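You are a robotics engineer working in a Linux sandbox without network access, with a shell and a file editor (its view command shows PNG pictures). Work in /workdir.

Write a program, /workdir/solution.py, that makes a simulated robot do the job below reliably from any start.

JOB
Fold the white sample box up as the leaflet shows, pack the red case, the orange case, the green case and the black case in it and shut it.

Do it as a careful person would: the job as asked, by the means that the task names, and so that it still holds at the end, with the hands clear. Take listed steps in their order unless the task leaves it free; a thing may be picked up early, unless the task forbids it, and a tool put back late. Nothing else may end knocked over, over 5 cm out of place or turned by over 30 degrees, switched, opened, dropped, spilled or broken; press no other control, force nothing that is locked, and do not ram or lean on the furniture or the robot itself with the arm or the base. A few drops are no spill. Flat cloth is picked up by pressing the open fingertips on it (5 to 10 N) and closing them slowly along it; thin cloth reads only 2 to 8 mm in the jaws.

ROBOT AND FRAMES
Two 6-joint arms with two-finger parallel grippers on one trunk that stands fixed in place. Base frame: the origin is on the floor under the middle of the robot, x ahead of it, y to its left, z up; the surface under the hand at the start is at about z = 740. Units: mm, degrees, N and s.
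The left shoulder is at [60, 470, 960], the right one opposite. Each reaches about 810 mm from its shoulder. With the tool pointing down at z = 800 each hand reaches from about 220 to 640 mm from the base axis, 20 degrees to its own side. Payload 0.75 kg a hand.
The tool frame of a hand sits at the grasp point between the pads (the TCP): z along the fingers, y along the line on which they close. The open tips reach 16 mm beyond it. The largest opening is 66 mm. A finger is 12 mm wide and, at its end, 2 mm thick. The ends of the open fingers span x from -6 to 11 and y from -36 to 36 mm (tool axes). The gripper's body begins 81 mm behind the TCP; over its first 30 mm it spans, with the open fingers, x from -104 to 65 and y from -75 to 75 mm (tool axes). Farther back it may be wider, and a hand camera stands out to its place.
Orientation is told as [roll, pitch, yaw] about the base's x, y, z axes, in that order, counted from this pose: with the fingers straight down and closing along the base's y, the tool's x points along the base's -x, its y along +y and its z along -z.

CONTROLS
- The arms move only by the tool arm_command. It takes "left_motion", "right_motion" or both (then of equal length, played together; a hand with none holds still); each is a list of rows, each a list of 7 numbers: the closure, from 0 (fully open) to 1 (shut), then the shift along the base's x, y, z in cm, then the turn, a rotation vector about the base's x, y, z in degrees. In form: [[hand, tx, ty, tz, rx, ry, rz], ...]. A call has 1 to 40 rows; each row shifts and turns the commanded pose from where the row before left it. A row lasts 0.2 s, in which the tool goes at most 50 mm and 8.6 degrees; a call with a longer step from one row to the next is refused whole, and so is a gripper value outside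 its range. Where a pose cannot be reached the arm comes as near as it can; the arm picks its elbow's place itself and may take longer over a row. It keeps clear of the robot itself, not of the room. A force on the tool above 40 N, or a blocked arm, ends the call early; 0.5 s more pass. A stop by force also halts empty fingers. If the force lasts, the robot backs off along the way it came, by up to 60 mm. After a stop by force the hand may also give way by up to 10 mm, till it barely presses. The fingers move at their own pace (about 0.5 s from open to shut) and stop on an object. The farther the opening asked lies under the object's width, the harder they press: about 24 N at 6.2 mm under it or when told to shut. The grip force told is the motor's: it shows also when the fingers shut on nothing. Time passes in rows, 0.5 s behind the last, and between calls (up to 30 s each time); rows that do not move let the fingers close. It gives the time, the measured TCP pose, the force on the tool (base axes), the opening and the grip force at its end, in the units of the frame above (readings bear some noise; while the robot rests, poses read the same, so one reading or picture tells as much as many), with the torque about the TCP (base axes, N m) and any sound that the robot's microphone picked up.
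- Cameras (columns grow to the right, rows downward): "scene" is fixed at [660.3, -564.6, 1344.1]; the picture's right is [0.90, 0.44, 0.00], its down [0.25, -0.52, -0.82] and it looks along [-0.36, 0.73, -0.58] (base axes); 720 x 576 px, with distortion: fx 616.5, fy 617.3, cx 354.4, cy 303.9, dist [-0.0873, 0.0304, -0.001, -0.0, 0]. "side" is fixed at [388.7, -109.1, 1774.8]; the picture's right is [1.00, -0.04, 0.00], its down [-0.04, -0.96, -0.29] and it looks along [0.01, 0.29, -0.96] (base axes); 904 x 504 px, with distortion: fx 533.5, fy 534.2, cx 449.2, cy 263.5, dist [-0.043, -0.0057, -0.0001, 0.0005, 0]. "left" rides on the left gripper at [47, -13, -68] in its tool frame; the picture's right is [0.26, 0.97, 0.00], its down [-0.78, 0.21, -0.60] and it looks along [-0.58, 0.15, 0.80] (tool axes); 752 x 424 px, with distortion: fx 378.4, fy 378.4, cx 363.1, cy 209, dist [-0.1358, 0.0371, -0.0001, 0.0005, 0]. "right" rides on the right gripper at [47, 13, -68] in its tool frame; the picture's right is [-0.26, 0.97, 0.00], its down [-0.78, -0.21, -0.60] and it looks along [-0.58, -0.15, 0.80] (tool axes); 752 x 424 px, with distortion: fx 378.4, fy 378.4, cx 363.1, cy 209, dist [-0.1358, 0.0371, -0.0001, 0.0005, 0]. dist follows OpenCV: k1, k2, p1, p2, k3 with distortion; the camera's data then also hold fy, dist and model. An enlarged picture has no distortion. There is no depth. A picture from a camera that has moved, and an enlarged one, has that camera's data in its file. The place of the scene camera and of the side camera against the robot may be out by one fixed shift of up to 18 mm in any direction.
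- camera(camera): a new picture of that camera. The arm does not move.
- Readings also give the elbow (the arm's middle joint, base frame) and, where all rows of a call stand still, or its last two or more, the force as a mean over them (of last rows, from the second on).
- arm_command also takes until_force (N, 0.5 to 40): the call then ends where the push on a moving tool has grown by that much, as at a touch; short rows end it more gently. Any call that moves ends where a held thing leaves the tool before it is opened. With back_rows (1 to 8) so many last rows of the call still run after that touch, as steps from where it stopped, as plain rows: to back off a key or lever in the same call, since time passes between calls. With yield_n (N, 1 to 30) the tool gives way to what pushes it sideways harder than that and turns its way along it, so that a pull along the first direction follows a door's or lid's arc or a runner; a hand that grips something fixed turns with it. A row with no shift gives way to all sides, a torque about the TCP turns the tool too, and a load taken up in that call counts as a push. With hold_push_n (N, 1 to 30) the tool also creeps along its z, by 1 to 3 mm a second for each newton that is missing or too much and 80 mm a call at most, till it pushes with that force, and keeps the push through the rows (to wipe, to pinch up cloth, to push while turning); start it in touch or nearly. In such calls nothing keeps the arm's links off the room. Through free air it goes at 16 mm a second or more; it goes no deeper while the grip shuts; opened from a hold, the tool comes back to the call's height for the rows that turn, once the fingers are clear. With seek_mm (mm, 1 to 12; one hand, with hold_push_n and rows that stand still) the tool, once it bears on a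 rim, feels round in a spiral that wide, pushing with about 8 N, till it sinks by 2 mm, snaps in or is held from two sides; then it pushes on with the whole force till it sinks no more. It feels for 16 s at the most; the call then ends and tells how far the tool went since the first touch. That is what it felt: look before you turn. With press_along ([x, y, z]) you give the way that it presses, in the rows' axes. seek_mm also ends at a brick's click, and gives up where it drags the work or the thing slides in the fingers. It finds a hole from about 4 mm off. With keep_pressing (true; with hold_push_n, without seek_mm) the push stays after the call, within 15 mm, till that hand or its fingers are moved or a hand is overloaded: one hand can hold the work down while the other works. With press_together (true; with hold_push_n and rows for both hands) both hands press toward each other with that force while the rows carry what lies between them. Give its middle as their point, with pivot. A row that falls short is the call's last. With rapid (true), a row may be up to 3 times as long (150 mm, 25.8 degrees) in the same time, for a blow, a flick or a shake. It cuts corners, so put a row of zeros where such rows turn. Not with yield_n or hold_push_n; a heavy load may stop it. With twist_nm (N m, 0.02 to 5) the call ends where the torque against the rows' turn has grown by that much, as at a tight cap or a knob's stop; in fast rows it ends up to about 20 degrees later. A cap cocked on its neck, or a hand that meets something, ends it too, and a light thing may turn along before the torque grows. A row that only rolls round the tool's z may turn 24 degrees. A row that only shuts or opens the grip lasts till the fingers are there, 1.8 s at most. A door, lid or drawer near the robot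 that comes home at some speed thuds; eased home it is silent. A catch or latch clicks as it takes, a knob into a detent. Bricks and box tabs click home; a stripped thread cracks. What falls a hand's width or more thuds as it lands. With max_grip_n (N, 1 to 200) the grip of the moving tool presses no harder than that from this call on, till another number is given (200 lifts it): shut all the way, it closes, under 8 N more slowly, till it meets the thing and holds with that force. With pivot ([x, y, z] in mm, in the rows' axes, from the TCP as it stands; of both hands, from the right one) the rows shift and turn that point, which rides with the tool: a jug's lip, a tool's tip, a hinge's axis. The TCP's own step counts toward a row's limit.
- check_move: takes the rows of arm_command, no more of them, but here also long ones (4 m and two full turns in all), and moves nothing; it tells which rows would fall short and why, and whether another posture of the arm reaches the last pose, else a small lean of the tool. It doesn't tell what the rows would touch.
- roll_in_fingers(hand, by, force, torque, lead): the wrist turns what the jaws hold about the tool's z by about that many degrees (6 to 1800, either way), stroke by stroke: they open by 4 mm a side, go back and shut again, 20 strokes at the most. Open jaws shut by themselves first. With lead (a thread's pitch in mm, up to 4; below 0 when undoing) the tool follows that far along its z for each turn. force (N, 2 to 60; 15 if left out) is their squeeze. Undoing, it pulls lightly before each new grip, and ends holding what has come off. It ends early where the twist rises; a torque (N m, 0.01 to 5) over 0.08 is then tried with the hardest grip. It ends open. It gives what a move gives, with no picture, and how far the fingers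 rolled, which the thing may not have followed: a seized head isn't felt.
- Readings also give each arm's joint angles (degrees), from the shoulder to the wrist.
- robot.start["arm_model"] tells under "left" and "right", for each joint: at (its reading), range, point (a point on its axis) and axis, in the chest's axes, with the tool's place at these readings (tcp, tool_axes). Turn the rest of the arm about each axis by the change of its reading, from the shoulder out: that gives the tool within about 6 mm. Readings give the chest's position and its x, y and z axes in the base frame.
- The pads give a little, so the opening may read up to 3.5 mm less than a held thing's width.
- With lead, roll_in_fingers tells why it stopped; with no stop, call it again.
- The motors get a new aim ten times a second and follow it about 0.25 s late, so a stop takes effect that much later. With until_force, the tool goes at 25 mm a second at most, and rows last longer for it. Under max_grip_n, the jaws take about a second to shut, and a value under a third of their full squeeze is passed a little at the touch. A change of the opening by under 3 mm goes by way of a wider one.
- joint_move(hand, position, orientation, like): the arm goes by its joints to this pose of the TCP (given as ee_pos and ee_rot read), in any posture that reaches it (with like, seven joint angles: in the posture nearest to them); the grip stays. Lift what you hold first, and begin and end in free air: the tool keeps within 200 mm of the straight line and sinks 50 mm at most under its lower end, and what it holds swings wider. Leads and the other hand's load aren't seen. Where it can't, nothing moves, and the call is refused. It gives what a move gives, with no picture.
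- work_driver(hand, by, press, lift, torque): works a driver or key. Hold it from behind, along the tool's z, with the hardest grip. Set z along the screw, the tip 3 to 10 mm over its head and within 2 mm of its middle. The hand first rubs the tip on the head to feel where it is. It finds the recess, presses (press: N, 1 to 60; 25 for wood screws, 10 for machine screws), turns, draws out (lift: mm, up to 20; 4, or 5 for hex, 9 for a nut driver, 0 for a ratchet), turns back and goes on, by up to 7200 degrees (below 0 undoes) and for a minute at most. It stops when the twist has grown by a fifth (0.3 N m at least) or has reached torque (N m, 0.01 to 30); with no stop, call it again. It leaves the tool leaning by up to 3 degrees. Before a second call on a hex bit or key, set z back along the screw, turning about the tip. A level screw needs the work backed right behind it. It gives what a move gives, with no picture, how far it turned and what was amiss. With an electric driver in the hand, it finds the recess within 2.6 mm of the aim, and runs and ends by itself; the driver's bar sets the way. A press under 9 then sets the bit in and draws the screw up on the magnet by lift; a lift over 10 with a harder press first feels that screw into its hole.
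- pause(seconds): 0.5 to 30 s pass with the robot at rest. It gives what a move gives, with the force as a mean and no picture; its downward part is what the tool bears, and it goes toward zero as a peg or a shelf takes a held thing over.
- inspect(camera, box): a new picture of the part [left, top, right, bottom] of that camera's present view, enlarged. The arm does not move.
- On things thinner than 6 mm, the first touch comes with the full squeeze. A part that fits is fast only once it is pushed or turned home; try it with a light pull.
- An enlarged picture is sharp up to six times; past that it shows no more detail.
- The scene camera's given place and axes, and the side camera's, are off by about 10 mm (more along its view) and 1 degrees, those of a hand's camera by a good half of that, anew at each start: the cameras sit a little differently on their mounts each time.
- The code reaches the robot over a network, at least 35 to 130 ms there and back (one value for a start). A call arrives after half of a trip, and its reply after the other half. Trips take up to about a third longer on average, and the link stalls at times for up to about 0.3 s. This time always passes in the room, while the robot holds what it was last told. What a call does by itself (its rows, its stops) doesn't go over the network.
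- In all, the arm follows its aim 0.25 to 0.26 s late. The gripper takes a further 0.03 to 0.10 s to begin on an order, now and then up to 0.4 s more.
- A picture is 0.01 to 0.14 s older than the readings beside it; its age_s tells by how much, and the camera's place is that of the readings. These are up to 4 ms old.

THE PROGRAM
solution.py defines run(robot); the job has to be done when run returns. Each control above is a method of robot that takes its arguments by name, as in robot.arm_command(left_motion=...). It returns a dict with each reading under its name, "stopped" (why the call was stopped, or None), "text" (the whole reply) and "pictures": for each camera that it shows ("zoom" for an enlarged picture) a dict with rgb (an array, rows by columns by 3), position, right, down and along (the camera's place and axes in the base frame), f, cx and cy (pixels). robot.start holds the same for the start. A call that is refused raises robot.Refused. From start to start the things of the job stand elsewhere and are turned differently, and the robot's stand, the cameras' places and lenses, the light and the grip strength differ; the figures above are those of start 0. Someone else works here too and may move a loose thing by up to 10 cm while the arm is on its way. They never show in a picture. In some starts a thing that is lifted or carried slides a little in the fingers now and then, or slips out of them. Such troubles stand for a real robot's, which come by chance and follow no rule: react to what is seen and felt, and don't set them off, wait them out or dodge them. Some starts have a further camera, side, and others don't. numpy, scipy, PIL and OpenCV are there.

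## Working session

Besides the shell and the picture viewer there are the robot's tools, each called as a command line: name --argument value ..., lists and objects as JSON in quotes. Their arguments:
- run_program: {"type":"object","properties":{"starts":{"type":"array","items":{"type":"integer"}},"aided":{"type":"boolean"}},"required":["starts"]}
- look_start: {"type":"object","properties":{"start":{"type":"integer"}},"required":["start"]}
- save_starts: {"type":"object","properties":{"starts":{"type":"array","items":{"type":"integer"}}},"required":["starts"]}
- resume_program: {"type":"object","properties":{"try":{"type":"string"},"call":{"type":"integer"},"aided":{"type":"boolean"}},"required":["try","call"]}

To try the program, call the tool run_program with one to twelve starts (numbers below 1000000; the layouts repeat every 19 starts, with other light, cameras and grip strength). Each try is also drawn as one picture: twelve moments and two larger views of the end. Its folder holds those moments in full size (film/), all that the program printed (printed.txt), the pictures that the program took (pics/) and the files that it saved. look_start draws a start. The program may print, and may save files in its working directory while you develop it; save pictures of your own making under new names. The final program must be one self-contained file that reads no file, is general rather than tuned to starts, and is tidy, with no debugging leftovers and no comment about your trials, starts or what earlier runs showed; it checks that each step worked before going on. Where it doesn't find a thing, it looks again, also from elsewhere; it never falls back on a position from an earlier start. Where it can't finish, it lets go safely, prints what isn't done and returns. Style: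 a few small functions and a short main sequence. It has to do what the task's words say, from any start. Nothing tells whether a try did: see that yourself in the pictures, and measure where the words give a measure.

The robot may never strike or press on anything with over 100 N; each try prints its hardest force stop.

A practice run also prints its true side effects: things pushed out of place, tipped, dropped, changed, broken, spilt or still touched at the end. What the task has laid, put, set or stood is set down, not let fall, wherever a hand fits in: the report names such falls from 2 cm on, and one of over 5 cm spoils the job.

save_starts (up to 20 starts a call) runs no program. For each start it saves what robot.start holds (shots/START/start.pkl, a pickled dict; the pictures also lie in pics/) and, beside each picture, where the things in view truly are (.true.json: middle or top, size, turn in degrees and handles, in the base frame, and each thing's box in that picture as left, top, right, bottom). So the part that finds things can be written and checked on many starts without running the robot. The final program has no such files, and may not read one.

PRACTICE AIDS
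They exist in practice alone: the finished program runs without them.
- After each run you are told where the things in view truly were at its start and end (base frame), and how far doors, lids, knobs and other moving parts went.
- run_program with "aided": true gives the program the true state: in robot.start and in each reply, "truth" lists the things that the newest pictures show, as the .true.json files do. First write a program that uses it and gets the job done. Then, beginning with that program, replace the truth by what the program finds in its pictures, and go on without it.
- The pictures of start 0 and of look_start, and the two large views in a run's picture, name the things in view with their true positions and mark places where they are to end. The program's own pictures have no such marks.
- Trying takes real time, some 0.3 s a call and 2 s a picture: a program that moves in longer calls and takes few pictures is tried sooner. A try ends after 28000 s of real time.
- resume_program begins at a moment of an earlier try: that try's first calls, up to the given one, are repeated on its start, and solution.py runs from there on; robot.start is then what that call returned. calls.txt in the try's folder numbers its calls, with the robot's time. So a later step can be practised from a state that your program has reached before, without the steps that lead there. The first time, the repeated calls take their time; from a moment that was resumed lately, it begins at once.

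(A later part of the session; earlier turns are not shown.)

run_program --starts '[40,42,45,48,49,51,52,56]' --aided true

```text
start 40: the program ran to its end; ended at 844 s after 502 calls; force stops 2, the hardest at 40 N; side effects: none; picture: runs/070_start40/film.png
truly, at the start (base frame, mm): white sample box middle [395.0, 187.0, 741.0], turned 58.0 degrees; case middle [609.0, 96.0, 748.0], turned -73.0 degrees; white sample box inside top [394.0, 188.0, 743.0], turned 58.0 degrees; case middle [322.0, 13.0, 748.0], turned -127.0 degrees; case middle [440.0, -96.0, 748.0], turned -160.0 degrees; case middle [579.0, -37.0, 748.0], turned 42.0 degrees; white sample box back wall middle [318.0, 234.0, 741.0], turned to -0.0 degrees (shut 90.0, open 0.0); white sample box right side middle [452.0, 279.0, 741.0], turned to 0.0 degrees (shut 90.0, open 0.0); white sample box right back ear middle [375.0, 326.0, 741.0], turned to 0.0 degrees (shut 90.0, open 0.0); white sample box left side middle [339.0, 95.0, 741.0], turned to 0.0 degrees (shut 90.0, open 0.0); white sample box left back ear middle [262.0, 142.0, 741.0], turned to 0.0 degrees (shut 90.0, open 0.0); white sample box lid middle [245.0, 279.0, 741.0], turned to 0.0 degrees (shut 90.0, open 0.0); white sample box front wall middle [473.0, 140.0, 741.0], turned to -0.0 degrees (shut 90.0, open 0.0); white sample box wall top middle [494.0, 127.0, 741.0], turned to -0.0 degrees (shut 90.0, open 0.0); white sample box right lid wing middle [294.0, 364.0, 741.0], turned to 0.0 degrees (shut 90.0, open 0.0); white sample box left lid wing middle [192.0, 197.0, 741.0], turned to 0.0 degrees (shut 90.0, open 0.0)
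truly, at the end (base frame, mm): white sample box middle [361.0, 185.0, 741.0], turned 45.0 degrees; case middle [355.0, 144.0, 751.0], turned -44.0 degrees; white sample box inside top [360.0, 186.0, 743.0], turned 45.0 degrees; case middle [378.0, -40.0, 748.0], turned -127.0 degrees; case middle [440.0, -96.0, 748.0], turned -160.0 degrees; case middle [579.0, -37.0, 748.0], turned 42.0 degrees; box leaflet middle [442.0, 578.0, 873.0], turned -51.0 degrees; white sample box right lid wing middle [305.0, 381.0, 742.0], turned to 0.2 degrees (shut 90.0, open 0.0); white sample box right back ear middle [357.0, 278.0, 763.0], turned to 80.6 degrees (shut 90.0, open 0.0); white sample box lid middle [237.0, 310.0, 741.0], turned to -0.0 degrees (shut 90.0, open 0.0); white sample box lid flap middle [180.0, 367.0, 741.0], turned to 0.0 degrees (shut 90.0, open 0.0); white sample box right side middle [423.0, 246.0, 763.0], turned to 89.8 degrees (shut 90.0, open 0.0); white sample box back wall middle [297.0, 249.0, 742.0], turned to 0.0 degrees (shut 90.0, open 0.0); white sample box left back ear middle [269.0, 189.0, 763.0], turned to 85.0 degrees (shut 90.0, open 0.0); white sample box left lid wing middle [166.0, 243.0, 742.0], turned to 0.3 degrees (shut 90.0, open 0.0); white sample box right front ear middle [450.0, 180.0, 763.0], turned to 89.5 degrees (shut 90.0, open 0.0)
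truly, parts that move: white sample box back wall turns from 90 (shut) to 0 (open) degrees: -0 at the start, -0.5 to 0.9 on the way, 0 at the end; white sample box right side turns from 90 (shut) to 0 (open) degrees: 0 at the start, 0 to 147.7 on the way, 89.8 at the end; white sample box right back ear turns from 90 (shut) to 0 (open) degrees: 0 at the start, -35.2 to 150.9 on the way, 80.6 at the end; white sample box left side turns from 90 (shut) to 0 (open) degrees: 0 at the start, 0 to 145.9 on the way, 88.6 at the end; white sample box left back ear turns from 90 (shut) to 0 (open) degrees: 0 at the start, -27.9 to 148.6 on the way, 85 at the end; white sample box lid turns from 90 (shut) to 0 (open) degrees: 0 at the start, -0.4 to 0.3 on the way, -0 at the end; white sample box front wall turns from 90 (shut) to 0 (open) degrees: -0 at the start, -0.2 to 90.6 on the way, 89.4 at the end; white sample box wall top turns from 90 (shut) to 0 (open) degrees: -0 at the start, -0 to 98.1 on the way, 80.6 at the end

start 42: the program ran to its end; ended at 1432 s after 798 calls; force stops 6, the hardest at 55 N; side effects: none; picture: runs/070_start42/film.png
truly, at the start (base frame, mm): white sample box middle [361.0, 115.0, 741.0], turned 35.0 degrees; case middle [580.0, -141.0, 748.0], turned 160.0 degrees; white sample box inside top [360.0, 117.0, 743.0], turned 35.0 degrees; case middle [544.0, -23.0, 748.0], turned 53.0 degrees; case middle [506.0, -97.0, 748.0], turned 97.0 degrees; case middle [625.0, 75.0, 748.0], turned 104.0 degrees; white sample box right side middle [450.0, 177.0, 741.0], turned to 0.0 degrees (shut 90.0, open 0.0); white sample box back wall middle [309.0, 190.0, 741.0], turned to -0.0 degrees (shut 90.0, open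 0.0); white sample box right back ear middle [398.0, 251.0, 741.0], turned to 0.0 degrees (shut 90.0, open 0.0); white sample box front wall middle [413.0, 41.0, 741.0], turned to -0.0 degrees (shut 90.0, open 0.0); white sample box right front ear middle [503.0, 101.0, 741.0], turned to -0.0 degrees (shut 90.0, open 0.0); white sample box wall top middle [427.0, 20.0, 741.0], turned to -0.0 degrees (shut 90.0, open 0.0); white sample box left side middle [272.0, 54.0, 741.0], turned to 0.0 degrees (shut 90.0, open 0.0); white sample box inner wall middle [441.0, 0.0, 741.0], turned to 0.0 degrees (shut 90.0, open 0.0); white sample box left front ear middle [325.0, -22.0, 741.0], turned to -0.0 degrees (shut 90.0, open 0.0); white sample box left back ear middle [221.0, 128.0, 741.0], turned to 0.0 degrees (shut 90.0, open 0.0)
truly, at the end (base frame, mm): white sample box middle [395.0, 155.0, 741.0], turned 14.0 degrees; case middle [370.0, 126.0, 751.0], turned -166.0 degrees; white sample box inside top [394.0, 157.0, 743.0], turned 14.0 degrees; case middle [435.0, 144.0, 751.0], turned 15.0 degrees; case middle [355.0, 180.0, 751.0], turned -167.0 degrees; case middle [420.0, 194.0, 751.0], turned 103.0 degrees; white sample box left lid wing middle [256.0, 305.0, 742.0], turned to 0.4 degrees (shut 90.0, open 0.0); white sample box lid middle [352.0, 326.0, 741.0], turned to -0.0 degrees (shut 90.0, open 0.0); white sample box left back ear middle [318.0, 205.0, 763.0], turned to 86.0 degrees (shut 90.0, open 0.0); white sample box lid flap middle [332.0, 405.0, 742.0], turned to 0.3 degrees (shut 90.0, open 0.0); white sample box back wall middle [373.0, 243.0, 741.0], turned to 0.0 degrees (shut 90.0, open 0.0); white sample box right lid wing middle [431.0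, 349.0, 758.0], turned to 88.3 degrees (shut 90.0, open 0.0); white sample box left side middle [310.0, 134.0, 763.0], turned to 88.6 degrees (shut 90.0, open 0.0); white sample box right back ear middle [439.0, 236.0, 763.0], turned to 85.6 degrees (shut 90.0, open 0.0); white sample box right side middle [479.0, 176.0, 763.0], turned to 89.1 degrees (shut 90.0, open 0.0); white sample box left front ear middle [353.0, 77.0, 764.0], turned to 89.5 degrees (shut 90.0, open 0.0)
truly, parts that move: white sample box right side turns from 90 (shut) to 0 (open) degrees: 0 at the start, 0 to 148.5 on the way, 89.1 at the end; white sample box back wall turns from 90 (shut) to 0 (open) degrees: -0 at the start, -0.2 to 0.4 on the way, 0 at the end; white sample box right back ear turns from 90 (shut) to 0 (open) degrees: 0 at the start, -28.4 to 151.6 on the way, 85.6 at the end; white sample box front wall turns from 90 (shut) to 0 (open) degrees: -0 at the start, -0.2 to 90.8 on the way, 89.4 at the end; white sample box right front ear turns from 90 (shut) to 0 (open) degrees: -0 at the start, -28.3 to 144.4 on the way, 89.5 at the end; white sample box wall top turns from 90 (shut) to 0 (open) degrees: -0 at the start, -0 to 98.2 on the way, 80.8 at the end; white sample box left side turns from 90 (shut) to 0 (open) degrees: 0 at the start, 0 to 148.4 on the way, 88.6 at the end; white sample box inner wall turns from 90 (shut) to 0 (open) degrees: 0 at the start, -6.9 to 109.6 on the way, 98.1 at the end

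start 45: the program ran to its end; ended at 1441 s after 822 calls; force stops 6, the hardest at 58 N; side effects: none; picture: runs/070_start45/film.png
truly, at the start (base frame, mm): white sample box middle [393.0, 132.0, 741.0], turned 61.0 degrees; case middle [600.0, -35.0, 748.0], turned -82.0 degrees; white sample box inside top [392.0, 133.0, 743.0], turned 61.0 degrees; case middle [602.0, 83.0, 748.0], turned -38.0 degrees; case middle [519.0, -146.0, 748.0], turned 112.0 degrees; case middle [469.0, -74.0, 748.0], turned 43.0 degrees; white sample box left front ear middle [421.0, -7.0, 741.0], turned to -0.0 degrees (shut 90.0, open 0.0); white sample box back wall middle [314.0, 177.0, 741.0], turned to -0.0 degrees (shut 90.0, open 0.0); white sample box right back ear middle [368.0, 270.0, 741.0], turned to 0.0 degrees (shut 90.0, open 0.0); white sample box right side middle [446.0, 226.0, 741.0], turned to 0.0 degrees (shut 90.0, open 0.0); white sample box left side middle [340.0, 38.0, 741.0], turned to 0.0 degrees (shut 90.0, open 0.0); white sample box lid middle [240.0, 219.0, 741.0], turned to 0.0 degrees (shut 90.0, open 0.0); white sample box right lid wing middle [286.0, 305.0, 741.0], turned to 0.0 degrees (shut 90.0, open 0.0); white sample box front wall middle [473.0, 88.0, 741.0], turned to -0.0 degrees (shut 90.0, open 0.0); white sample box left back ear middle [262.0, 82.0, 741.0], turned to 0.0 degrees (shut 90.0, open 0.0); white sample box right front ear middle [527.0, 181.0, 741.0], turned to -0.0 degrees (shut 90.0, open 0.0)
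truly, at the end (base frame, mm): white sample box middle [393.0, 173.0, 741.0], turned 11.0 degrees; case middle [364.0, 147.0, 751.0], turned -79.0 degrees; white sample box inside top [393.0, 175.0, 743.0], turned 11.0 degrees; case middle [433.0, 159.0, 751.0], turned -78.0 degrees; case middle [354.0, 198.0, 751.0], turned -80.0 degrees; case middle [421.0, 210.0, 751.0], turned -80.0 degrees; white sample box left lid wing middle [262.0, 330.0, 742.0], turned to 0.6 degrees (shut 90.0, open 0.0); white sample box lid middle [359.0, 346.0, 741.0], turned to -0.0 degrees (shut 90.0, open 0.0); white sample box left back ear middle [319.0, 227.0, 763.0], turned to 87.4 degrees (shut 90.0, open 0.0); white sample box lid flap middle [343.0, 426.0, 742.0], turned to 0.4 degrees (shut 90.0, open 0.0); white sample box back wall middle [375.0, 263.0, 741.0], turned to 0.0 degrees (shut 90.0, open 0.0); white sample box right lid wing middle [440.0, 365.0, 758.0], turned to 84.3 degrees (shut 90.0, open 0.0); white sample box right back ear middle [441.0, 258.0, 763.0], turned to 70.5 degrees (shut 90.0, open 0.0); white sample box left side middle [308.0, 157.0, 763.0], turned to 88.6 degrees (shut 90.0, open 0.0); white sample box right side middle [478.0, 190.0, 763.0], turned to 89.0 degrees (shut 90.0, open 0.0); white sample box left front ear middle [347.0, 97.0, 764.0], turned to 89.5 degrees (shut 90.0, open 0.0)
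truly, parts that move: white sample box left front ear turns from 90 (shut) to 0 (open) degrees: -0 at the start, -29.7 to 147 on the way, 89.5 at the end; white sample box back wall turns from 90 (shut) to 0 (open) degrees: -0 at the start, -0.6 to 1.3 on the way, 0 at the end; white sample box right back ear turns from 90 (shut) to 0 (open) degrees: 0 at the start, -30.9 to 151.7 on the way, 70.5 at the end; white sample box right side turns from 90 (shut) to 0 (open) degrees: 0 at the start, 0 to 149.4 on the way, 89 at the end; white sample box left side turns from 90 (shut) to 0 (open) degrees: 0 at the start, 0 to 146.8 on the way, 88.6 at the end; white sample box lid turns from 90 (shut) to 0 (open) degrees: 0 at the start, -0.4 to 0.3 on the way, -0 at the end; white sample box right lid wing turns from 90 (shut) to 0 (open) degrees: 0 at the start, 0 to 153.4 on the way, 84.3 at the end; white sample box front wall turns from 90 (shut) to 0 (open) degrees: -0 at the start, -0.3 to 90.9 on the way, 89.4 at the end

start 48: the program ran to its end; ended at 1480 s after 772 calls; force stops 11, the hardest at 53 N; side effects: none; picture: runs/070_start48/film.png
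truly, at the start (base frame, mm): white sample box middle [362.0, 224.0, 741.0], turned 41.0 degrees; case middle [480.0, -24.0, 748.0], turned -53.0 degrees; white sample box inside top [361.0, 225.0, 743.0], turned 41.0 degrees; case middle [525.0, -98.0, 748.0], turned -70.0 degrees; case middle [630.0, -169.0, 748.0], turned 17.0 degrees; case middle [606.0, 70.0, 748.0], turned 88.0 degrees; white sample box left side middle [281.0, 153.0, 741.0], turned to 0.0 degrees (shut 90.0, open 0.0); white sample box left front ear middle [341.0, 83.0, 741.0], turned to -0.0 degrees (shut 90.0, open 0.0); white sample box front wall middle [422.0, 155.0, 741.0], turned to -0.0 degrees (shut 90.0, open 0.0); white sample box left back ear middle [222.0, 222.0, 741.0], turned to 0.0 degrees (shut 90.0, open 0.0); white sample box wall top middle [438.0, 137.0, 741.0], turned to -0.0 degrees (shut 90.0, open 0.0); white sample box back wall middle [303.0, 293.0, 741.0], turned to -0.0 degrees (shut 90.0, open 0.0); white sample box inner wall middle [454.0, 118.0, 741.0], turned to 0.0 degrees (shut 90.0, open 0.0); white sample box right side middle [444.0, 295.0, 741.0], turned to 0.0 degrees (shut 90.0, open 0.0); white sample box left lid wing middle [171.0, 295.0, 741.0], turned to 0.0 degrees (shut 90.0, open 0.0); white sample box right front ear middle [505.0, 225.0, 741.0], turned to -0.0 degrees (shut 90.0, open 0.0)
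truly, at the end (base frame, mm): white sample box middle [387.0, 163.0, 741.0], turned 11.0 degrees; case middle [361.0, 133.0, 751.0], turned -79.0 degrees; white sample box inside top [387.0, 165.0, 743.0], turned 11.0 degrees; case middle [427.0, 151.0, 751.0], turned -79.0 degrees; case middle [347.0, 193.0, 751.0], turned -79.0 degrees; case middle [416.0, 201.0, 751.0], turned 11.0 degrees; white sample box left lid wing middle [257.0, 320.0, 742.0], turned to 0.4 degrees (shut 90.0, open 0.0); white sample box left back ear middle [313.0, 217.0, 763.0], turned to 86.9 degrees (shut 90.0, open 0.0); white sample box lid middle [354.0, 336.0, 742.0], turned to -0.0 degrees (shut 90.0, open 0.0); white sample box lid flap middle [338.0, 416.0, 742.0], turned to 0.3 degrees (shut 90.0, open 0.0); white sample box back wall middle [370.0, 253.0, 741.0], turned to 0.0 degrees (shut 90.0, open 0.0); white sample box left side middle [302.0, 147.0, 763.0], turned to 88.6 degrees (shut 90.0, open 0.0); white sample box right lid wing middle [432.0, 355.0, 758.0], turned to 94.2 degrees (shut 90.0, open 0.0); white sample box right back ear middle [435.0, 242.0, 763.0], turned to 83.8 degrees (shut 90.0, open 0.0); white sample box left front ear middle [341.0, 87.0, 764.0], turned to 89.5 degrees (shut 90.0, open 0.0); white sample box wall top middle [400.0, 99.0, 785.0], turned to 79.9 degrees (shut 90.0, open 0.0)
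truly, parts that move: white sample box left side turns from 90 (shut) to 0 (open) degrees: 0 at the start, -0.3 to 154.5 on the way, 88.6 at the end; white sample box left front ear turns from 90 (shut) to 0 (open) degrees: -0 at the start, -59 to 150.9 on the way, 89.5 at the end; white sample box front wall turns from 90 (shut) to 0 (open) degrees: -0 at the start, -0.2 to 90.7 on the way, 89.4 at the end; white sample box left back ear turns from 90 (shut) to 0 (open) degrees: 0 at the start, -58.9 to 152.2 on the way, 86.9 at the end; white sample box wall top turns from 90 (shut) to 0 (open) degrees: -0 at the start, -0 to 98.5 on the way, 79.9 at the end; white sample box back wall turns from 90 (shut) to 0 (open) degrees: -0 at the start, -0.8 to 0.4 on the way, 0 at the end; white sample box inner wall turns from 90 (shut) to 0 (open) degrees: 0 at the start, -6.8 to 109.9 on the way, 99.1 at the end; white sample box right side turns from 90 (shut) to 0 (open) degrees: 0 at the start, 0 to 152.7 on the way, 90 at the end

start 49: the program ran to its end; ended at 1409 s after 835 calls; force stops 6, the hardest at 57 N; side effects: none; picture: runs/070_start49/film.png
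truly, at the start (base frame, mm): white sample box middle [317.0, 136.0, 741.0], turned 26.0 degrees; case middle [564.0, -50.0, 748.0], turned 21.0 degrees; white sample box inside top [317.0, 137.0, 743.0], turned 26.0 degrees; case middle [557.0, -186.0, 748.0], turned 93.0 degrees; case middle [450.0, -39.0, 748.0], turned -154.0 degrees; case middle [503.0, -129.0, 748.0], turned 141.0 degrees; white sample box front wall middle [357.0, 54.0, 741.0], turned to -0.0 degrees (shut 90.0, open 0.0); white sample box inner wall middle [379.0, 10.0, 741.0], turned to 0.0 degrees (shut 90.0, open 0.0); white sample box right side middle [415.0, 183.0, 741.0], turned to 0.0 degrees (shut 90.0, open 0.0); white sample box wall top middle [368.0, 32.0, 741.0], turned to -0.0 degrees (shut 90.0, open 0.0); white sample box back wall middle [278.0, 217.0, 741.0], turned to -0.0 degrees (shut 90.0, open 0.0); white sample box left side middle [220.0, 88.0, 741.0], turned to 0.0 degrees (shut 90.0, open 0.0); white sample box right front ear middle [455.0, 100.0, 741.0], turned to -0.0 degrees (shut 90.0, open 0.0); white sample box left front ear middle [261.0, 5.0, 741.0], turned to -0.0 degrees (shut 90.0, open 0.0); white sample box right back ear middle [375.0, 264.0, 741.0], turned to 0.0 degrees (shut 90.0, open 0.0); white sample box left back ear middle [181.0, 169.0, 741.0], turned to 0.0 degrees (shut 90.0, open 0.0)
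truly, at the end (base frame, mm): white sample box middle [407.0, 172.0, 741.0], turned 8.0 degrees; case middle [378.0, 143.0, 751.0], turned -82.0 degrees; white sample box inside top [406.0, 174.0, 743.0], turned 8.0 degrees; case middle [443.0, 154.0, 751.0], turned -171.0 degrees; case middle [370.0, 197.0, 751.0], turned -172.0 degrees; case middle [437.0, 207.0, 751.0], turned 99.0 degrees; white sample box left lid wing middle [284.0, 335.0, 742.0], turned to 0.4 degrees (shut 90.0, open 0.0); white sample box lid middle [381.0, 347.0, 742.0], turned to -0.0 degrees (shut 90.0, open 0.0); white sample box left back ear middle [335.0, 231.0, 763.0], turned to 83.4 degrees (shut 90.0, open 0.0); white sample box lid flap middle [369.0, 427.0, 742.0], turned to 0.3 degrees (shut 90.0, open 0.0); white sample box back wall middle [393.0, 262.0, 741.0], turned to 0.0 degrees (shut 90.0, open 0.0); white sample box right lid wing middle [463.0, 361.0, 758.0], turned to 86.4 degrees (shut 90.0, open 0.0); white sample box left side middle [321.0, 160.0, 763.0], turned to 88.6 degrees (shut 90.0, open 0.0); white sample box right back ear middle [459.0, 248.0, 763.0], turned to 85.7 degrees (shut 90.0, open 0.0); white sample box right side middle [493.0, 185.0, 763.0], turned to 88.6 degrees (shut 90.0, open 0.0); white sample box left front ear middle [357.0, 98.0, 764.0], turned to 89.5 degrees (shut 90.0, open 0.0)
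truly, parts that move: white sample box front wall turns from 90 (shut) to 0 (open) degrees: -0 at the start, -0.2 to 91 on the way, 89.4 at the end; white sample box inner wall turns from 90 (shut) to 0 (open) degrees: 0 at the start, -5.1 to 109.2 on the way, 98.8 at the end; white sample box right side turns from 90 (shut) to 0 (open) degrees: 0 at the start, 0 to 147.5 on the way, 88.6 at the end; white sample box wall top turns from 90 (shut) to 0 (open) degrees: -0 at the start, -0 to 98.8 on the way, 80.1 at the end; white sample box back wall turns from 90 (shut) to 0 (open) degrees: -0 at the start, -0.5 to 0.4 on the way, 0 at the end; white sample box left side turns from 90 (shut) to 0 (open) degrees: 0 at the start, 0 to 142.7 on the way, 88.6 at the end; white sample box right front ear turns from 90 (shut) to 0 (open) degrees: -0 at the start, -32 to 146 on the way, 89.5 at the end; white sample box left front ear turns from 90 (shut) to 0 (open) degrees: -0 at the start, -20.7 to 144.1 on the way, 89.5 at the end

start 51: the program ran to its end; ended at 1440 s after 755 calls; force stops 3, the hardest at 49 N; side effects: none; picture: runs/070_start51/film.png
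truly, at the start (base frame, mm): white sample box middle [433.0, 68.0, 741.0], turned -3.0 degrees; case middle [297.0, -229.0, 748.0], turned 19.0 degrees; white sample box inside top [433.0, 70.0, 743.0], turned -3.0 degrees; case middle [434.0, -369.0, 748.0], turned 130.0 degrees; case middle [514.0, -236.0, 748.0], turned 159.0 degrees; case middle [422.0, -259.0, 748.0], turned -27.0 degrees; white sample box left front ear middle [321.0, -20.0, 741.0], turned to -0.0 degrees (shut 90.0, open 0.0); white sample box left side middle [325.0, 73.0, 741.0], turned to 0.0 degrees (shut 90.0, open 0.0); white sample box front wall middle [429.0, -23.0, 741.0], turned to -0.0 degrees (shut 90.0, open 0.0); white sample box wall top middle [428.0, -48.0, 741.0], turned to -0.0 degrees (shut 90.0, open 0.0); white sample box left back ear middle [330.0, 163.0, 741.0], turned to 0.0 degrees (shut 90.0, open 0.0); white sample box inner wall middle [427.0, -72.0, 741.0], turned to 0.0 degrees (shut 90.0, open 0.0); white sample box back wall middle [438.0, 159.0, 741.0], turned to -0.0 degrees (shut 90.0, open 0.0); white sample box left lid wing middle [344.0, 251.0, 741.0], turned to 0.0 degrees (shut 90.0, open 0.0); white sample box right front ear middle [537.0, -30.0, 741.0], turned to -0.0 degrees (shut 90.0, open 0.0); white sample box right side middle [541.0, 63.0, 741.0], turned to 0.0 degrees (shut 90.0, open 0.0)
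truly, at the end (base frame, mm): white sample box middle [391.0, 156.0, 741.0], turned 8.0 degrees; case middle [362.0, 127.0, 751.0], turned -81.0 degrees; white sample box inside top [391.0, 158.0, 743.0], turned 8.0 degrees; case middle [430.0, 138.0, 751.0], turned 99.0 degrees; case middle [352.0, 183.0, 751.0], turned 98.0 degrees; case middle [422.0, 194.0, 751.0], turned -81.0 degrees; white sample box lid flap middle [382.0, 224.0, 895.0], turned to 96.3 degrees (shut 90.0, open 0.0); white sample box lid middle [378.0, 248.0, 836.0], turned to 51.9 degrees (shut 90.0, open 0.0); white sample box left lid wing middle [298.0, 219.0, 836.0], turned to 85.0 degrees (shut 90.0, open 0.0); white sample box right lid wing middle [462.0, 243.0, 836.0], turned to 87.2 degrees (shut 90.0, open 0.0); white sample box back wall middle [379.0, 240.0, 757.0], turned to 44.8 degrees (shut 90.0, open 0.0); white sample box left back ear middle [320.0, 214.0, 763.0], turned to 86.5 degrees (shut 90.0, open 0.0); white sample box right back ear middle [443.0, 232.0, 763.0], turned to 86.2 degrees (shut 90.0, open 0.0); white sample box left side middle [306.0, 144.0, 763.0], turned to 89.5 degrees (shut 90.0, open 0.0); white sample box right side middle [477.0, 169.0, 763.0], turned to 89.5 degrees (shut 90.0, open 0.0); white sample box wall top middle [401.0, 91.0, 785.0], turned to 80.7 degrees (shut 90.0, open 0.0)
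truly, parts that move: white sample box left front ear turns from 90 (shut) to 0 (open) degrees: -0 at the start, -35 to 149.1 on the way, 89.5 at the end; white sample box left side turns from 90 (shut) to 0 (open) degrees: 0 at the start, 0 to 150.4 on the way, 89.5 at the end; white sample box front wall turns from 90 (shut) to 0 (open) degrees: -0 at the start, -0.2 to 90.7 on the way, 89.4 at the end; white sample box wall top turns from 90 (shut) to 0 (open) degrees: -0 at the start, -0 to 98.3 on the way, 80.7 at the end; white sample box left back ear turns from 90 (shut) to 0 (open) degrees: 0 at the start, -35.4 to 149.7 on the way, 86.5 at the end; white sample box inner wall turns from 90 (shut) to 0 (open) degrees: 0 at the start, -7.4 to 109.2 on the way, 98.2 at the end; white sample box back wall turns from 90 (shut) to 0 (open) degrees: -0 at the start, -0.5 to 90.6 on the way, 44.8 at the end; white sample box left lid wing turns from 90 (shut) to 0 (open) degrees: 0 at the start, 0 to 154.2 on the way, 85 at the end

start 52: the program ran to its end; ended at 884 s after 505 calls; force stops 3, the hardest at 40 N; side effects: none; picture: runs/070_start52/film.png
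truly, at the start (base frame, mm): white sample box middle [424.0, 57.0, 741.0], turned -22.0 degrees; case middle [312.0, -294.0, 748.0], turned 151.0 degrees; white sample box inside top [425.0, 59.0, 743.0], turned -22.0 degrees; case middle [517.0, -259.0, 748.0], turned -178.0 degrees; case middle [389.0, -299.0, 748.0], turned -1.0 degrees; case middle [302.0, -213.0, 748.0], turned 146.0 degrees; white sample box left front ear middle [289.0, 12.0, 741.0], turned to -0.0 degrees (shut 90.0, open 0.0); white sample box left side middle [324.0, 98.0, 741.0], turned to 0.0 degrees (shut 90.0, open 0.0); white sample box front wall middle [390.0, -27.0, 741.0], turned to -0.0 degrees (shut 90.0, open 0.0); white sample box wall top middle [380.0, -50.0, 741.0], turned to -0.0 degrees (shut 90.0, open 0.0); white sample box inner wall middle [371.0, -73.0, 741.0], turned to 0.0 degrees (shut 90.0, open 0.0); white sample box left back ear middle [359.0, 181.0, 741.0], turned to 0.0 degrees (shut 90.0, open 0.0); white sample box right front ear middle [489.0, -70.0, 741.0], turned to -0.0 degrees (shut 90.0, open 0.0); white sample box back wall middle [459.0, 141.0, 741.0], turned to -0.0 degrees (shut 90.0, open 0.0); white sample box right side middle [524.0, 16.0, 741.0], turned to 0.0 degrees (shut 90.0, open 0.0); tape dispenser middle [810.0, -380.0, 776.0], turned -75.0 degrees
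truly, at the end (base frame, mm): white sample box middle [380.0, 168.0, 742.0], turned 24.0 degrees; case middle [312.0, -294.0, 748.0], turned 151.0 degrees; white sample box inside top [379.0, 170.0, 743.0], turned 24.0 degrees; case middle [517.0, -259.0, 748.0], turned -178.0 degrees; case middle [389.0, -299.0, 748.0], turned -1.0 degrees; case middle [302.0, -213.0, 748.0], turned 146.0 degrees; white sample box left back ear middle [295.0, 204.0, 763.0], turned to 85.6 degrees (shut 90.0, open 0.0); white sample box left side middle [301.0, 133.0, 763.0], turned to 88.8 degrees (shut 90.0, open 0.0); white sample box inner wall middle [410.0, 102.0, 787.0], turned to 62.5 degrees (shut 90.0, open 0.0); white sample box right back ear middle [411.0, 256.0, 765.0], turned to 86.7 degrees (shut 90.0, open 0.0); white sample box left front ear middle [353.0, 82.0, 764.0], turned to 86.3 degrees (shut 90.0, open 0.0); white sample box back wall middle [343.0, 251.0, 742.0], turned to -0.0 degrees (shut 90.0, open 0.0); white sample box wall top middle [419.0, 83.0, 779.0], turned to 51.7 degrees (shut 90.0, open 0.0); white sample box front wall middle [414.0, 93.0, 759.0], turned to 52.7 degrees (shut 90.0, open 0.0); white sample box right side middle [461.0, 205.0, 763.0], turned to 84.2 degrees (shut 90.0, open 0.0); white sample box right front ear middle [465.0, 131.0, 766.0], turned to 83.1 degrees (shut 90.0, open 0.0)
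truly, parts that move: white sample box left front ear turns from 90 (shut) to 0 (open) degrees: -0 at the start, -44.6 to 147.6 on the way, 86.3 at the end; white sample box left side turns from 90 (shut) to 0 (open) degrees: 0 at the start, 0 to 150.3 on the way, 88.8 at the end; white sample box front wall turns from 90 (shut) to 0 (open) degrees: -0 at the start, -0.1 to 91 on the way, 52.7 at the end; white sample box wall top turns from 90 (shut) to 0 (open) degrees: -0 at the start, -0.1 to 97.8 on the way, 51.7 at the end; white sample box inner wall turns from 90 (shut) to 0 (open) degrees: 0 at the start, -6.9 to 109.2 on the way, 62.5 at the end; white sample box left back ear turns from 90 (shut) to 0 (open) degrees: 0 at the start, -44.6 to 149.8 on the way, 85.6 at the end; white sample box right front ear turns from 90 (shut) to 0 (open) degrees: -0 at the start, -12.8 to 144.5 on the way, 83.1 at the end; white sample box back wall turns from 90 (shut) to 0 (open) degrees: -0 at the start, -0.2 to 0.6 on the way, -0 at the end

start 56: the program ran to its end; ended at 799 s after 460 calls; force stops 1, the hardest at 40 N; side effects: none; picture: runs/070_start56/film.png
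truly, at the start (base frame, mm): white sample box middle [404.0, 214.0, 741.0], turned 31.0 degrees; case middle [617.0, 96.0, 748.0], turned -80.0 degrees; white sample box inside top [403.0, 216.0, 743.0], turned 31.0 degrees; case middle [542.0, -77.0, 748.0], turned 33.0 degrees; case middle [657.0, -128.0, 748.0], turned 2.0 degrees; case middle [413.0, -58.0, 748.0], turned -4.0 degrees; white sample box right side middle [496.0, 271.0, 741.0], turned to 0.0 degrees (shut 90.0, open 0.0); white sample box right back ear middle [449.0, 347.0, 741.0], turned to 0.0 degrees (shut 90.0, open 0.0); white sample box back wall middle [356.0, 292.0, 741.0], turned to -0.0 degrees (shut 90.0, open 0.0); white sample box right front ear middle [544.0, 191.0, 741.0], turned to -0.0 degrees (shut 90.0, open 0.0); white sample box front wall middle [451.0, 137.0, 741.0], turned to -0.0 degrees (shut 90.0, open 0.0); box leaflet middle [628.0, 419.0, 873.0], turned -51.0 degrees; white sample box wall top middle [464.0, 116.0, 741.0], turned to -0.0 degrees (shut 90.0, open 0.0); white sample box left front ear middle [360.0, 79.0, 741.0], turned to -0.0 degrees (shut 90.0, open 0.0); white sample box right lid wing middle [394.0, 418.0, 741.0], turned to 0.0 degrees (shut 90.0, open 0.0); white sample box inner wall middle [477.0, 95.0, 741.0], turned to 0.0 degrees (shut 90.0, open 0.0)
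truly, at the end (base frame, mm): white sample box middle [378.0, 163.0, 742.0], turned 25.0 degrees; case middle [617.0, 96.0, 748.0], turned -80.0 degrees; white sample box inside top [377.0, 164.0, 743.0], turned 25.0 degrees; case middle [542.0, -77.0, 748.0], turned 33.0 degrees; case middle [657.0, -128.0, 748.0], turned 2.0 degrees; case middle [412.0, -59.0, 748.0], turned -4.0 degrees; white sample box left back ear middle [292.0, 197.0, 765.0], turned to 86.4 degrees (shut 90.0, open 0.0); white sample box left side middle [298.0, 126.0, 763.0], turned to 85.5 degrees (shut 90.0, open 0.0); white sample box inner wall middle [409.0, 96.0, 787.0], turned to 60.7 degrees (shut 90.0, open 0.0); white sample box right back ear middle [407.0, 250.0, 764.0], turned to 85.6 degrees (shut 90.0, open 0.0); white sample box back wall middle [340.0, 245.0, 742.0], turned to -0.0 degrees (shut 90.0, open 0.0); white sample box left front ear middle [351.0, 75.0, 765.0], turned to 85.1 degrees (shut 90.0, open 0.0); white sample box wall top middle [418.0, 77.0, 779.0], turned to 53.7 degrees (shut 90.0, open 0.0); white sample box right side middle [457.0, 199.0, 763.0], turned to 87.8 degrees (shut 90.0, open 0.0); white sample box front wall middle [413.0, 88.0, 759.0], turned to 52.2 degrees (shut 90.0, open 0.0); white sample box right front ear middle [461.0, 126.0, 764.0], turned to 85.5 degrees (shut 90.0, open 0.0)
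truly, parts that move: white sample box right side turns from 90 (shut) to 0 (open) degrees: 0 at the start, 0 to 154.8 on the way, 87.8 at the end; white sample box right back ear turns from 90 (shut) to 0 (open) degrees: 0 at the start, -59.4 to 149.6 on the way, 85.6 at the end; white sample box back wall turns from 90 (shut) to 0 (open) degrees: -0 at the start, -0.2 to 1 on the way, -0 at the end; white sample box right front ear turns from 90 (shut) to 0 (open) degrees: -0 at the start, -59.4 to 144.3 on the way, 85.5 at the end; white sample box front wall turns from 90 (shut) to 0 (open) degrees: -0 at the start, -0.2 to 90.8 on the way, 52.2 at the end; white sample box wall top turns from 90 (shut) to 0 (open) degrees: -0 at the start, -0 to 98.1 on the way, 53.7 at the end; white sample box left front ear turns from 90 (shut) to 0 (open) degrees: -0 at the start, -23.1 to 146.5 on the way, 85.1 at the end; white sample box right lid wing turns from 90 (shut) to 0 (open) degrees: 0 at the start, 0 to 0.2 on the way, 0.2 at the end
```

```bash
cd /workdir; cp -r src src_bak7; for s in 40 42 45 48 49 51 52 56; do echo "== $s"; grep -E "ERR|END|FAIL|LOCKED|CHEAT" runs/070_start$s/log.txt | sed 's/be[+-]=[-0-9]* //g; s/T([^)]*)//' | cut -c1-260; done
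```

```text
== 40
[62 124s] CHEAT  ['side+']  s+=54
[77 160s] CHEAT  ['front ear+']  s+=88 fe+=-16 be+=-16
[108 219s] CHEAT  ['side+']  s+=88 s-=25
[131 283s] CHEAT  ['side-', 'back ear+']  s+=88 s-=85 fe-=-12 be-=-12
[146 309s] CHEAT  ['front ear+']  s+=85 s-=85 fe+=62 fe-=-12 in=1
[182 395s] FAIL the left arm was stopped in row 18 (left hand): the force on the tool passed its limit at 40 N (the readings are from after the stop); the commanded pose is now the measured one
[201 443s] FAIL the left arm was stopped in row 18 (left hand): the force on the tool passed its limit at 40 N (the readings are from after the stop); the commanded pose is now the measured one
[206 446s] CHEAT  ['front ear-']  s+=76 s-=75 fe+=84 fe-=-12 be-=86
[375 711s] CHEAT  ['inner', 'front']  s+=90 s-=89 fe+=90 fe-=90 F=89 rim=81 in=98
[379 715s] LOCKED
[428 776s] FAIL the left arm cannot reach that far
[438 785s] FAIL the left arm cannot reach that far
[448 794s] FAIL the left arm cannot reach that far
[458 803s] FAIL the left arm cannot reach that far
[468 812s] FAIL the left arm cannot reach that far
[478 821s] FAIL the left arm cannot reach that far
[488 831s] FAIL the left arm cannot reach that far
[498 840s] FAIL the left arm cannot reach that far
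[502 844s] ERR   File "solution.py", line 1618, in run     pack_case(world, arm, colour)     ~~~~~~~~~^^^^^^^^^^^^^^^^^^^^   File "solution.py", line 1514, in pack_case     raise Failed(f'the {colour} case is not packed') <run_path>.Failed: the orange case is 
== 42
[115 254s] CHEAT  ['front ear-', 'back ear-']  s-=88 fe-=-16 be-=-16
[149 328s] FAIL the left arm was stopped in row 36 (left hand): the force on the tool passed its limit at 40 N (the readings are from after the stop); the commanded pose is now the measured one
[203 460s] FAIL the left arm was stopped in row 19 (left hand): the force on the tool passed its limit at 40 N (the readings are from after the stop); the commanded pose is now the measured one
[217 483s] CHEAT  ['back ear-']  s+=77 s-=77 fe+=83 fe-=-16 F=1
[380 760s] CHEAT  ['inner', 'front']  s+=88 s-=88 fe+=85 fe-=86 F=52 rim=56 in=37
[428 811s] CHEAT  ['rim', 'inner']  s+=89 s-=88 fe+=90 fe-=90 F=89 rim=81 in=98
[432 817s] LOCKED
[668 1198s] FAIL the left arm was stopped in row 3 (left hand): the force on the tool passed its limit at 55 N (the readings are from after the stop); the commanded pose is now the measured one
[694 1243s] FAIL the left arm was stopped in row 3 (left hand): the force on the tool passed its limit at 46 N (the readings are from after the stop); the commanded pose is now the measured one
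[711 1270s] FAIL the left arm was stopped in row 3 (left hand): the force on the tool passed its limit at 49 N (the readings are from after the stop); the commanded pose is now the measured one
[737 1316s] FAIL the left arm was stopped in row 3 (left hand): the force on the tool passed its limit at 50 N (the readings are from after the stop); the commanded pose is now the measured one
[798 1431s] ERR   File "solution.py", line 1605, in close_lid     fold(world, closer, name)     ~~~~^^^^^^^^^^^^^^^^^^^^^   File "solution.py", line 1205, in fold     raise Failed(f'the {name} fold does not stay up') <run_path>.Failed: the wing- fold does not 
== 45
[162 367s] CHEAT  ['side-', 'back ear-', 'front ear+']  s+=87 s-=86 fe+=-14 fe-=-14 be-=-14
[406 807s] CHEAT ['back ear+']  s+=88 s-=86 fe+=86 fe-=85 F=52 rim=56 in=35
[451 860s] CHEAT  ['rim', 'inner']  s+=89 s-=88 fe+=90 fe-=90 F=89 rim=80 in=99
[455 864s] LOCKED
[654 1144s] CHEAT  ['wing+']  s+=89 fe+=90 w+=44
[696 1233s] FAIL the left arm was stopped in row 3 (left hand): the force on the tool passed its limit at 43 N (the readings are from after the stop); the commanded pose is now the measured one
[722 1277s] FAIL the left arm was stopped in row 3 (left hand): the force on the tool passed its limit at 44 N (the readings are from after the stop); the commanded pose is now the measured one
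[739 1304s] FAIL the left arm was stopped in row 3 (left hand): the force on the tool passed its limit at 47 N (the readings are from after the stop); the commanded pose is now the measured one
[765 1349s] FAIL the left arm was stopped in row 3 (left hand): the force on the tool passed its limit at 58 N (the readings are from after the stop); the commanded pose is now the measured one
[782 1375s] FAIL the left arm was stopped in row 3 (left hand): the force on the tool passed its limit at 49 N (the readings are from after the stop); the commanded pose is now the measured one
[808 1420s] FAIL the left arm was stopped in row 3 (left hand): the force on the tool passed its limit at 48 N (the readings are from after the stop); the commanded pose is now the measured one
[822 1440s] ERR   File "solution.py", line 1605, in close_lid     fold(world, closer, name)     ~~~~^^^^^^^^^^^^^^^^^^^^^   File "solution.py", line 1205, in fold     raise Failed(f'the {name} fold does not stay up') <run_path>.Failed: the wing- fold does not 
== 48
[132 288s] CHEAT  ['side-']  s-=60 be-=1
[145 322s] CHEAT  ['front ear-', 'back ear-']  s-=91 fe-=-31 be-=-31
[175 388s] FAIL the left arm was stopped in row 1 (left hand): the force on the tool passed its limit at 45 N (the readings are from after the stop); the commanded pose is now the measured one
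[202 440s] CHEAT  ['front ear+']  s+=90 s-=90 fe+=-26 be-=-31
[254 566s] FAIL the left arm was stopped in row 3 (left hand): the force on the tool passed its limit at 40 N (the readings are from after the stop); the commanded pose is now the measured one
[436 880s] LOCKED
[455 909s] FAIL the right arm cannot reach that far
[622 1188s] FAIL the left arm was stopped in row 4 (left hand): the force on the tool passed its limit at 48 N (the readings are from after the stop); the commanded pose is now the measured one
[630 1200s] FAIL the left arm was stopped in row 3 (left hand): the force on the tool passed its limit at 49 N (the readings are from after the stop); the commanded pose is now the measured one
[647 1234s] FAIL the left arm was stopped in row 3 (left hand): the force on the tool passed its limit at 49 N (the readings are from after the stop); the commanded pose is now the measured one
[673 1289s] FAIL the left arm was stopped in row 3 (left hand): the force on the tool passed its limit at 44 N (the readings are from after the stop); the commanded pose is now the measured one
[690 1322s] FAIL the left arm was stopped in row 3 (left hand): the force on the tool passed its limit at 53 N (the readings are from after the stop); the commanded pose is now the measured one
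[716 1376s] FAIL the left arm was stopped in row 3 (left hand): the force on the tool passed its limit at 53 N (the readings are from after the stop); the commanded pose is now the measured one
[733 1409s] FAIL the left arm was stopped in row 3 (left hand): the force on the tool passed its limit at 48 N (the readings are from after the stop); the commanded pose is now the measured one
[750 1442s] FAIL the left arm was stopped in row 3 (left hand): the force on the tool passed its limit at 47 N (the readings are from after the stop); the commanded pose is now the measured one
[758 1454s] FAIL the left arm was stopped in row 3 (left hand): the force on the tool passed its limit at 51 N (the readings are from after the stop); the commanded pose is now the measured one
[772 1480s] ERR   File "solution.py", line 1605, in close_lid     fold(world, closer, name)     ~~~~^^^^^^^^^^^^^^^^^^^^^   File "solution.py", line 1205, in fold     raise Failed(f'the {name} fold does not stay up') <run_path>.Failed: the wing- fold does not 
== 49
[148 317s] FAIL the left arm was stopped in row 22 (left hand): the force on the tool passed its limit at 40 N (the readings are from after the stop); the commanded pose is now the measured one
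[240 528s] FAIL the left arm was stopped in row 9 (left hand): the force on the tool passed its limit at 40 N (the readings are from after the stop); the commanded pose is now the measured one
[401 779s] CHEAT  ['inner']  s+=88 s-=78 fe+=86 fe-=83 F=52 rim=57 in=34
[496 873s] CHEAT  ['rim', 'inner']  s+=89 s-=89 fe+=90 fe-=90 F=89 rim=79 in=100
[500 879s] LOCKED
[707 1182s] FAIL the left arm was stopped in row 3 (left hand): the force on the tool passed its limit at 46 N (the readings are from after the stop); the commanded pose is now the measured one
[733 1226s] FAIL the left arm was stopped in row 3 (left hand): the force on the tool passed its limit at 45 N (the readings are from after the stop); the commanded pose is now the measured one
[750 1252s] FAIL the left arm was stopped in row 3 (left hand): the force on the tool passed its limit at 54 N (the readings are from after the stop); the commanded pose is now the measured one
[794 1334s] FAIL the left arm was stopped in row 3 (left hand): the force on the tool passed its limit at 57 N (the readings are from after the stop); the commanded pose is now the measured one
[835 1408s] ERR   File "solution.py", line 1605, in close_lid     fold(world, closer, name)     ~~~~^^^^^^^^^^^^^^^^^^^^^   File "solution.py", line 1205, in fold     raise Failed(f'the {name} fold does not stay up') <run_path>.Failed: the wing- fold does not 
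== 51
[60 127s] CHEAT  ['side-']  s-=59
[316 665s] CHEAT  ['inner']  s+=86 s-=88 fe+=84 fe-=87 F=52 rim=56 in=36
[369 721s] CHEAT  ['rim', 'inner']  s+=89 s-=88 fe+=90 fe-=90 F=90 rim=76 in=103
[374 728s] LOCKED
[581 1087s] FAIL the left arm was stopped in row 3 (left hand): the force on the tool passed its limit at 46 N (the readings are from after the stop); the commanded pose is now the measured one
[598 1120s] FAIL the left arm was stopped in row 3 (left hand): the force on the tool passed its limit at 49 N (the readings are from after the stop); the commanded pose is now the measured one
[643 1222s] FAIL the left arm was stopped in row 3 (left hand): the force on the tool passed its limit at 47 N (the readings are from after the stop); the commanded pose is now the measured one
[755 1440s] END
== 52
[48 95s] FAIL the left arm was stopped in row 3 (left hand): the force on the tool passed its limit at 40 N (the readings are from after the stop); the commanded pose is now the measured one
[73 160s] CHEAT  ['front ear-', 'back ear-']  s-=88 fe-=-20 be-=-20
[89 200s] FAIL the left arm was stopped in row 36 (left hand): the force on the tool passed its limit at 40 N (the readings are from after the stop); the commanded pose is now the measured one
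[108 248s] FAIL the left arm was stopped in row 4 (left hand): the force on the tool passed its limit at 40 N (the readings are from after the stop); the commanded pose is now the measured one
[405 775s] CHEAT  ['inner', 'rim']  s+=86 s-=88 fe+=84 fe-=86 F=52 rim=54 in=62
[453 827s] CHEAT  ['inner', 'rim']  s+=86 s-=88 fe+=84 fe-=86 F=53 rim=55 in=61
[501 880s] CHEAT  ['inner', 'rim']  s+=84 s-=89 fe+=83 fe-=86 F=53 rim=52 in=62
[505 884s] ERR   File "solution.py", line 1360, in fold_tray     lock_front(world)     ~~~~~~~~~~^^^^^^^   File "solution.py", line 1347, in lock_front     raise Failed('the front wall does not lock') <run_path>.Failed: the front wall does not lock 
== 56
[112 267s] CHEAT  ['front ear+']  s+=91 s-=85 fe+=-29 fe-=-8 be-=-8
[171 421s] CHEAT  ['back ear-']  s+=77 s-=74 fe+=82 fe-=-8 be-=87
[367 699s] CHEAT  ['inner', 'rim']  s+=90 s-=86 fe+=87 fe-=85 F=52 rim=54 in=63
[416 749s] CHEAT  ['inner', 'rim']  s+=89 s-=86 fe+=86 fe-=84 F=52 rim=55 in=62
[446 783s] FAIL the right arm was stopped in row 3 (right hand): the force on the tool passed its limit at 40 N (the readings are from after the stop); the commanded pose is now the measured one
[455 792s] CHEAT  ['inner', 'rim']  s+=88 s-=86 fe+=86 fe-=85 F=52 rim=54 in=61
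[460 799s] ERR   File "solution.py", line 1360, in fold_tray     lock_front(world)     ~~~~~~~~~~^^^^^^^   File "solution.py", line 1347, in lock_front     raise Failed('the front wall does not lock') <run_path>.Failed: the front wall does not lock 
```

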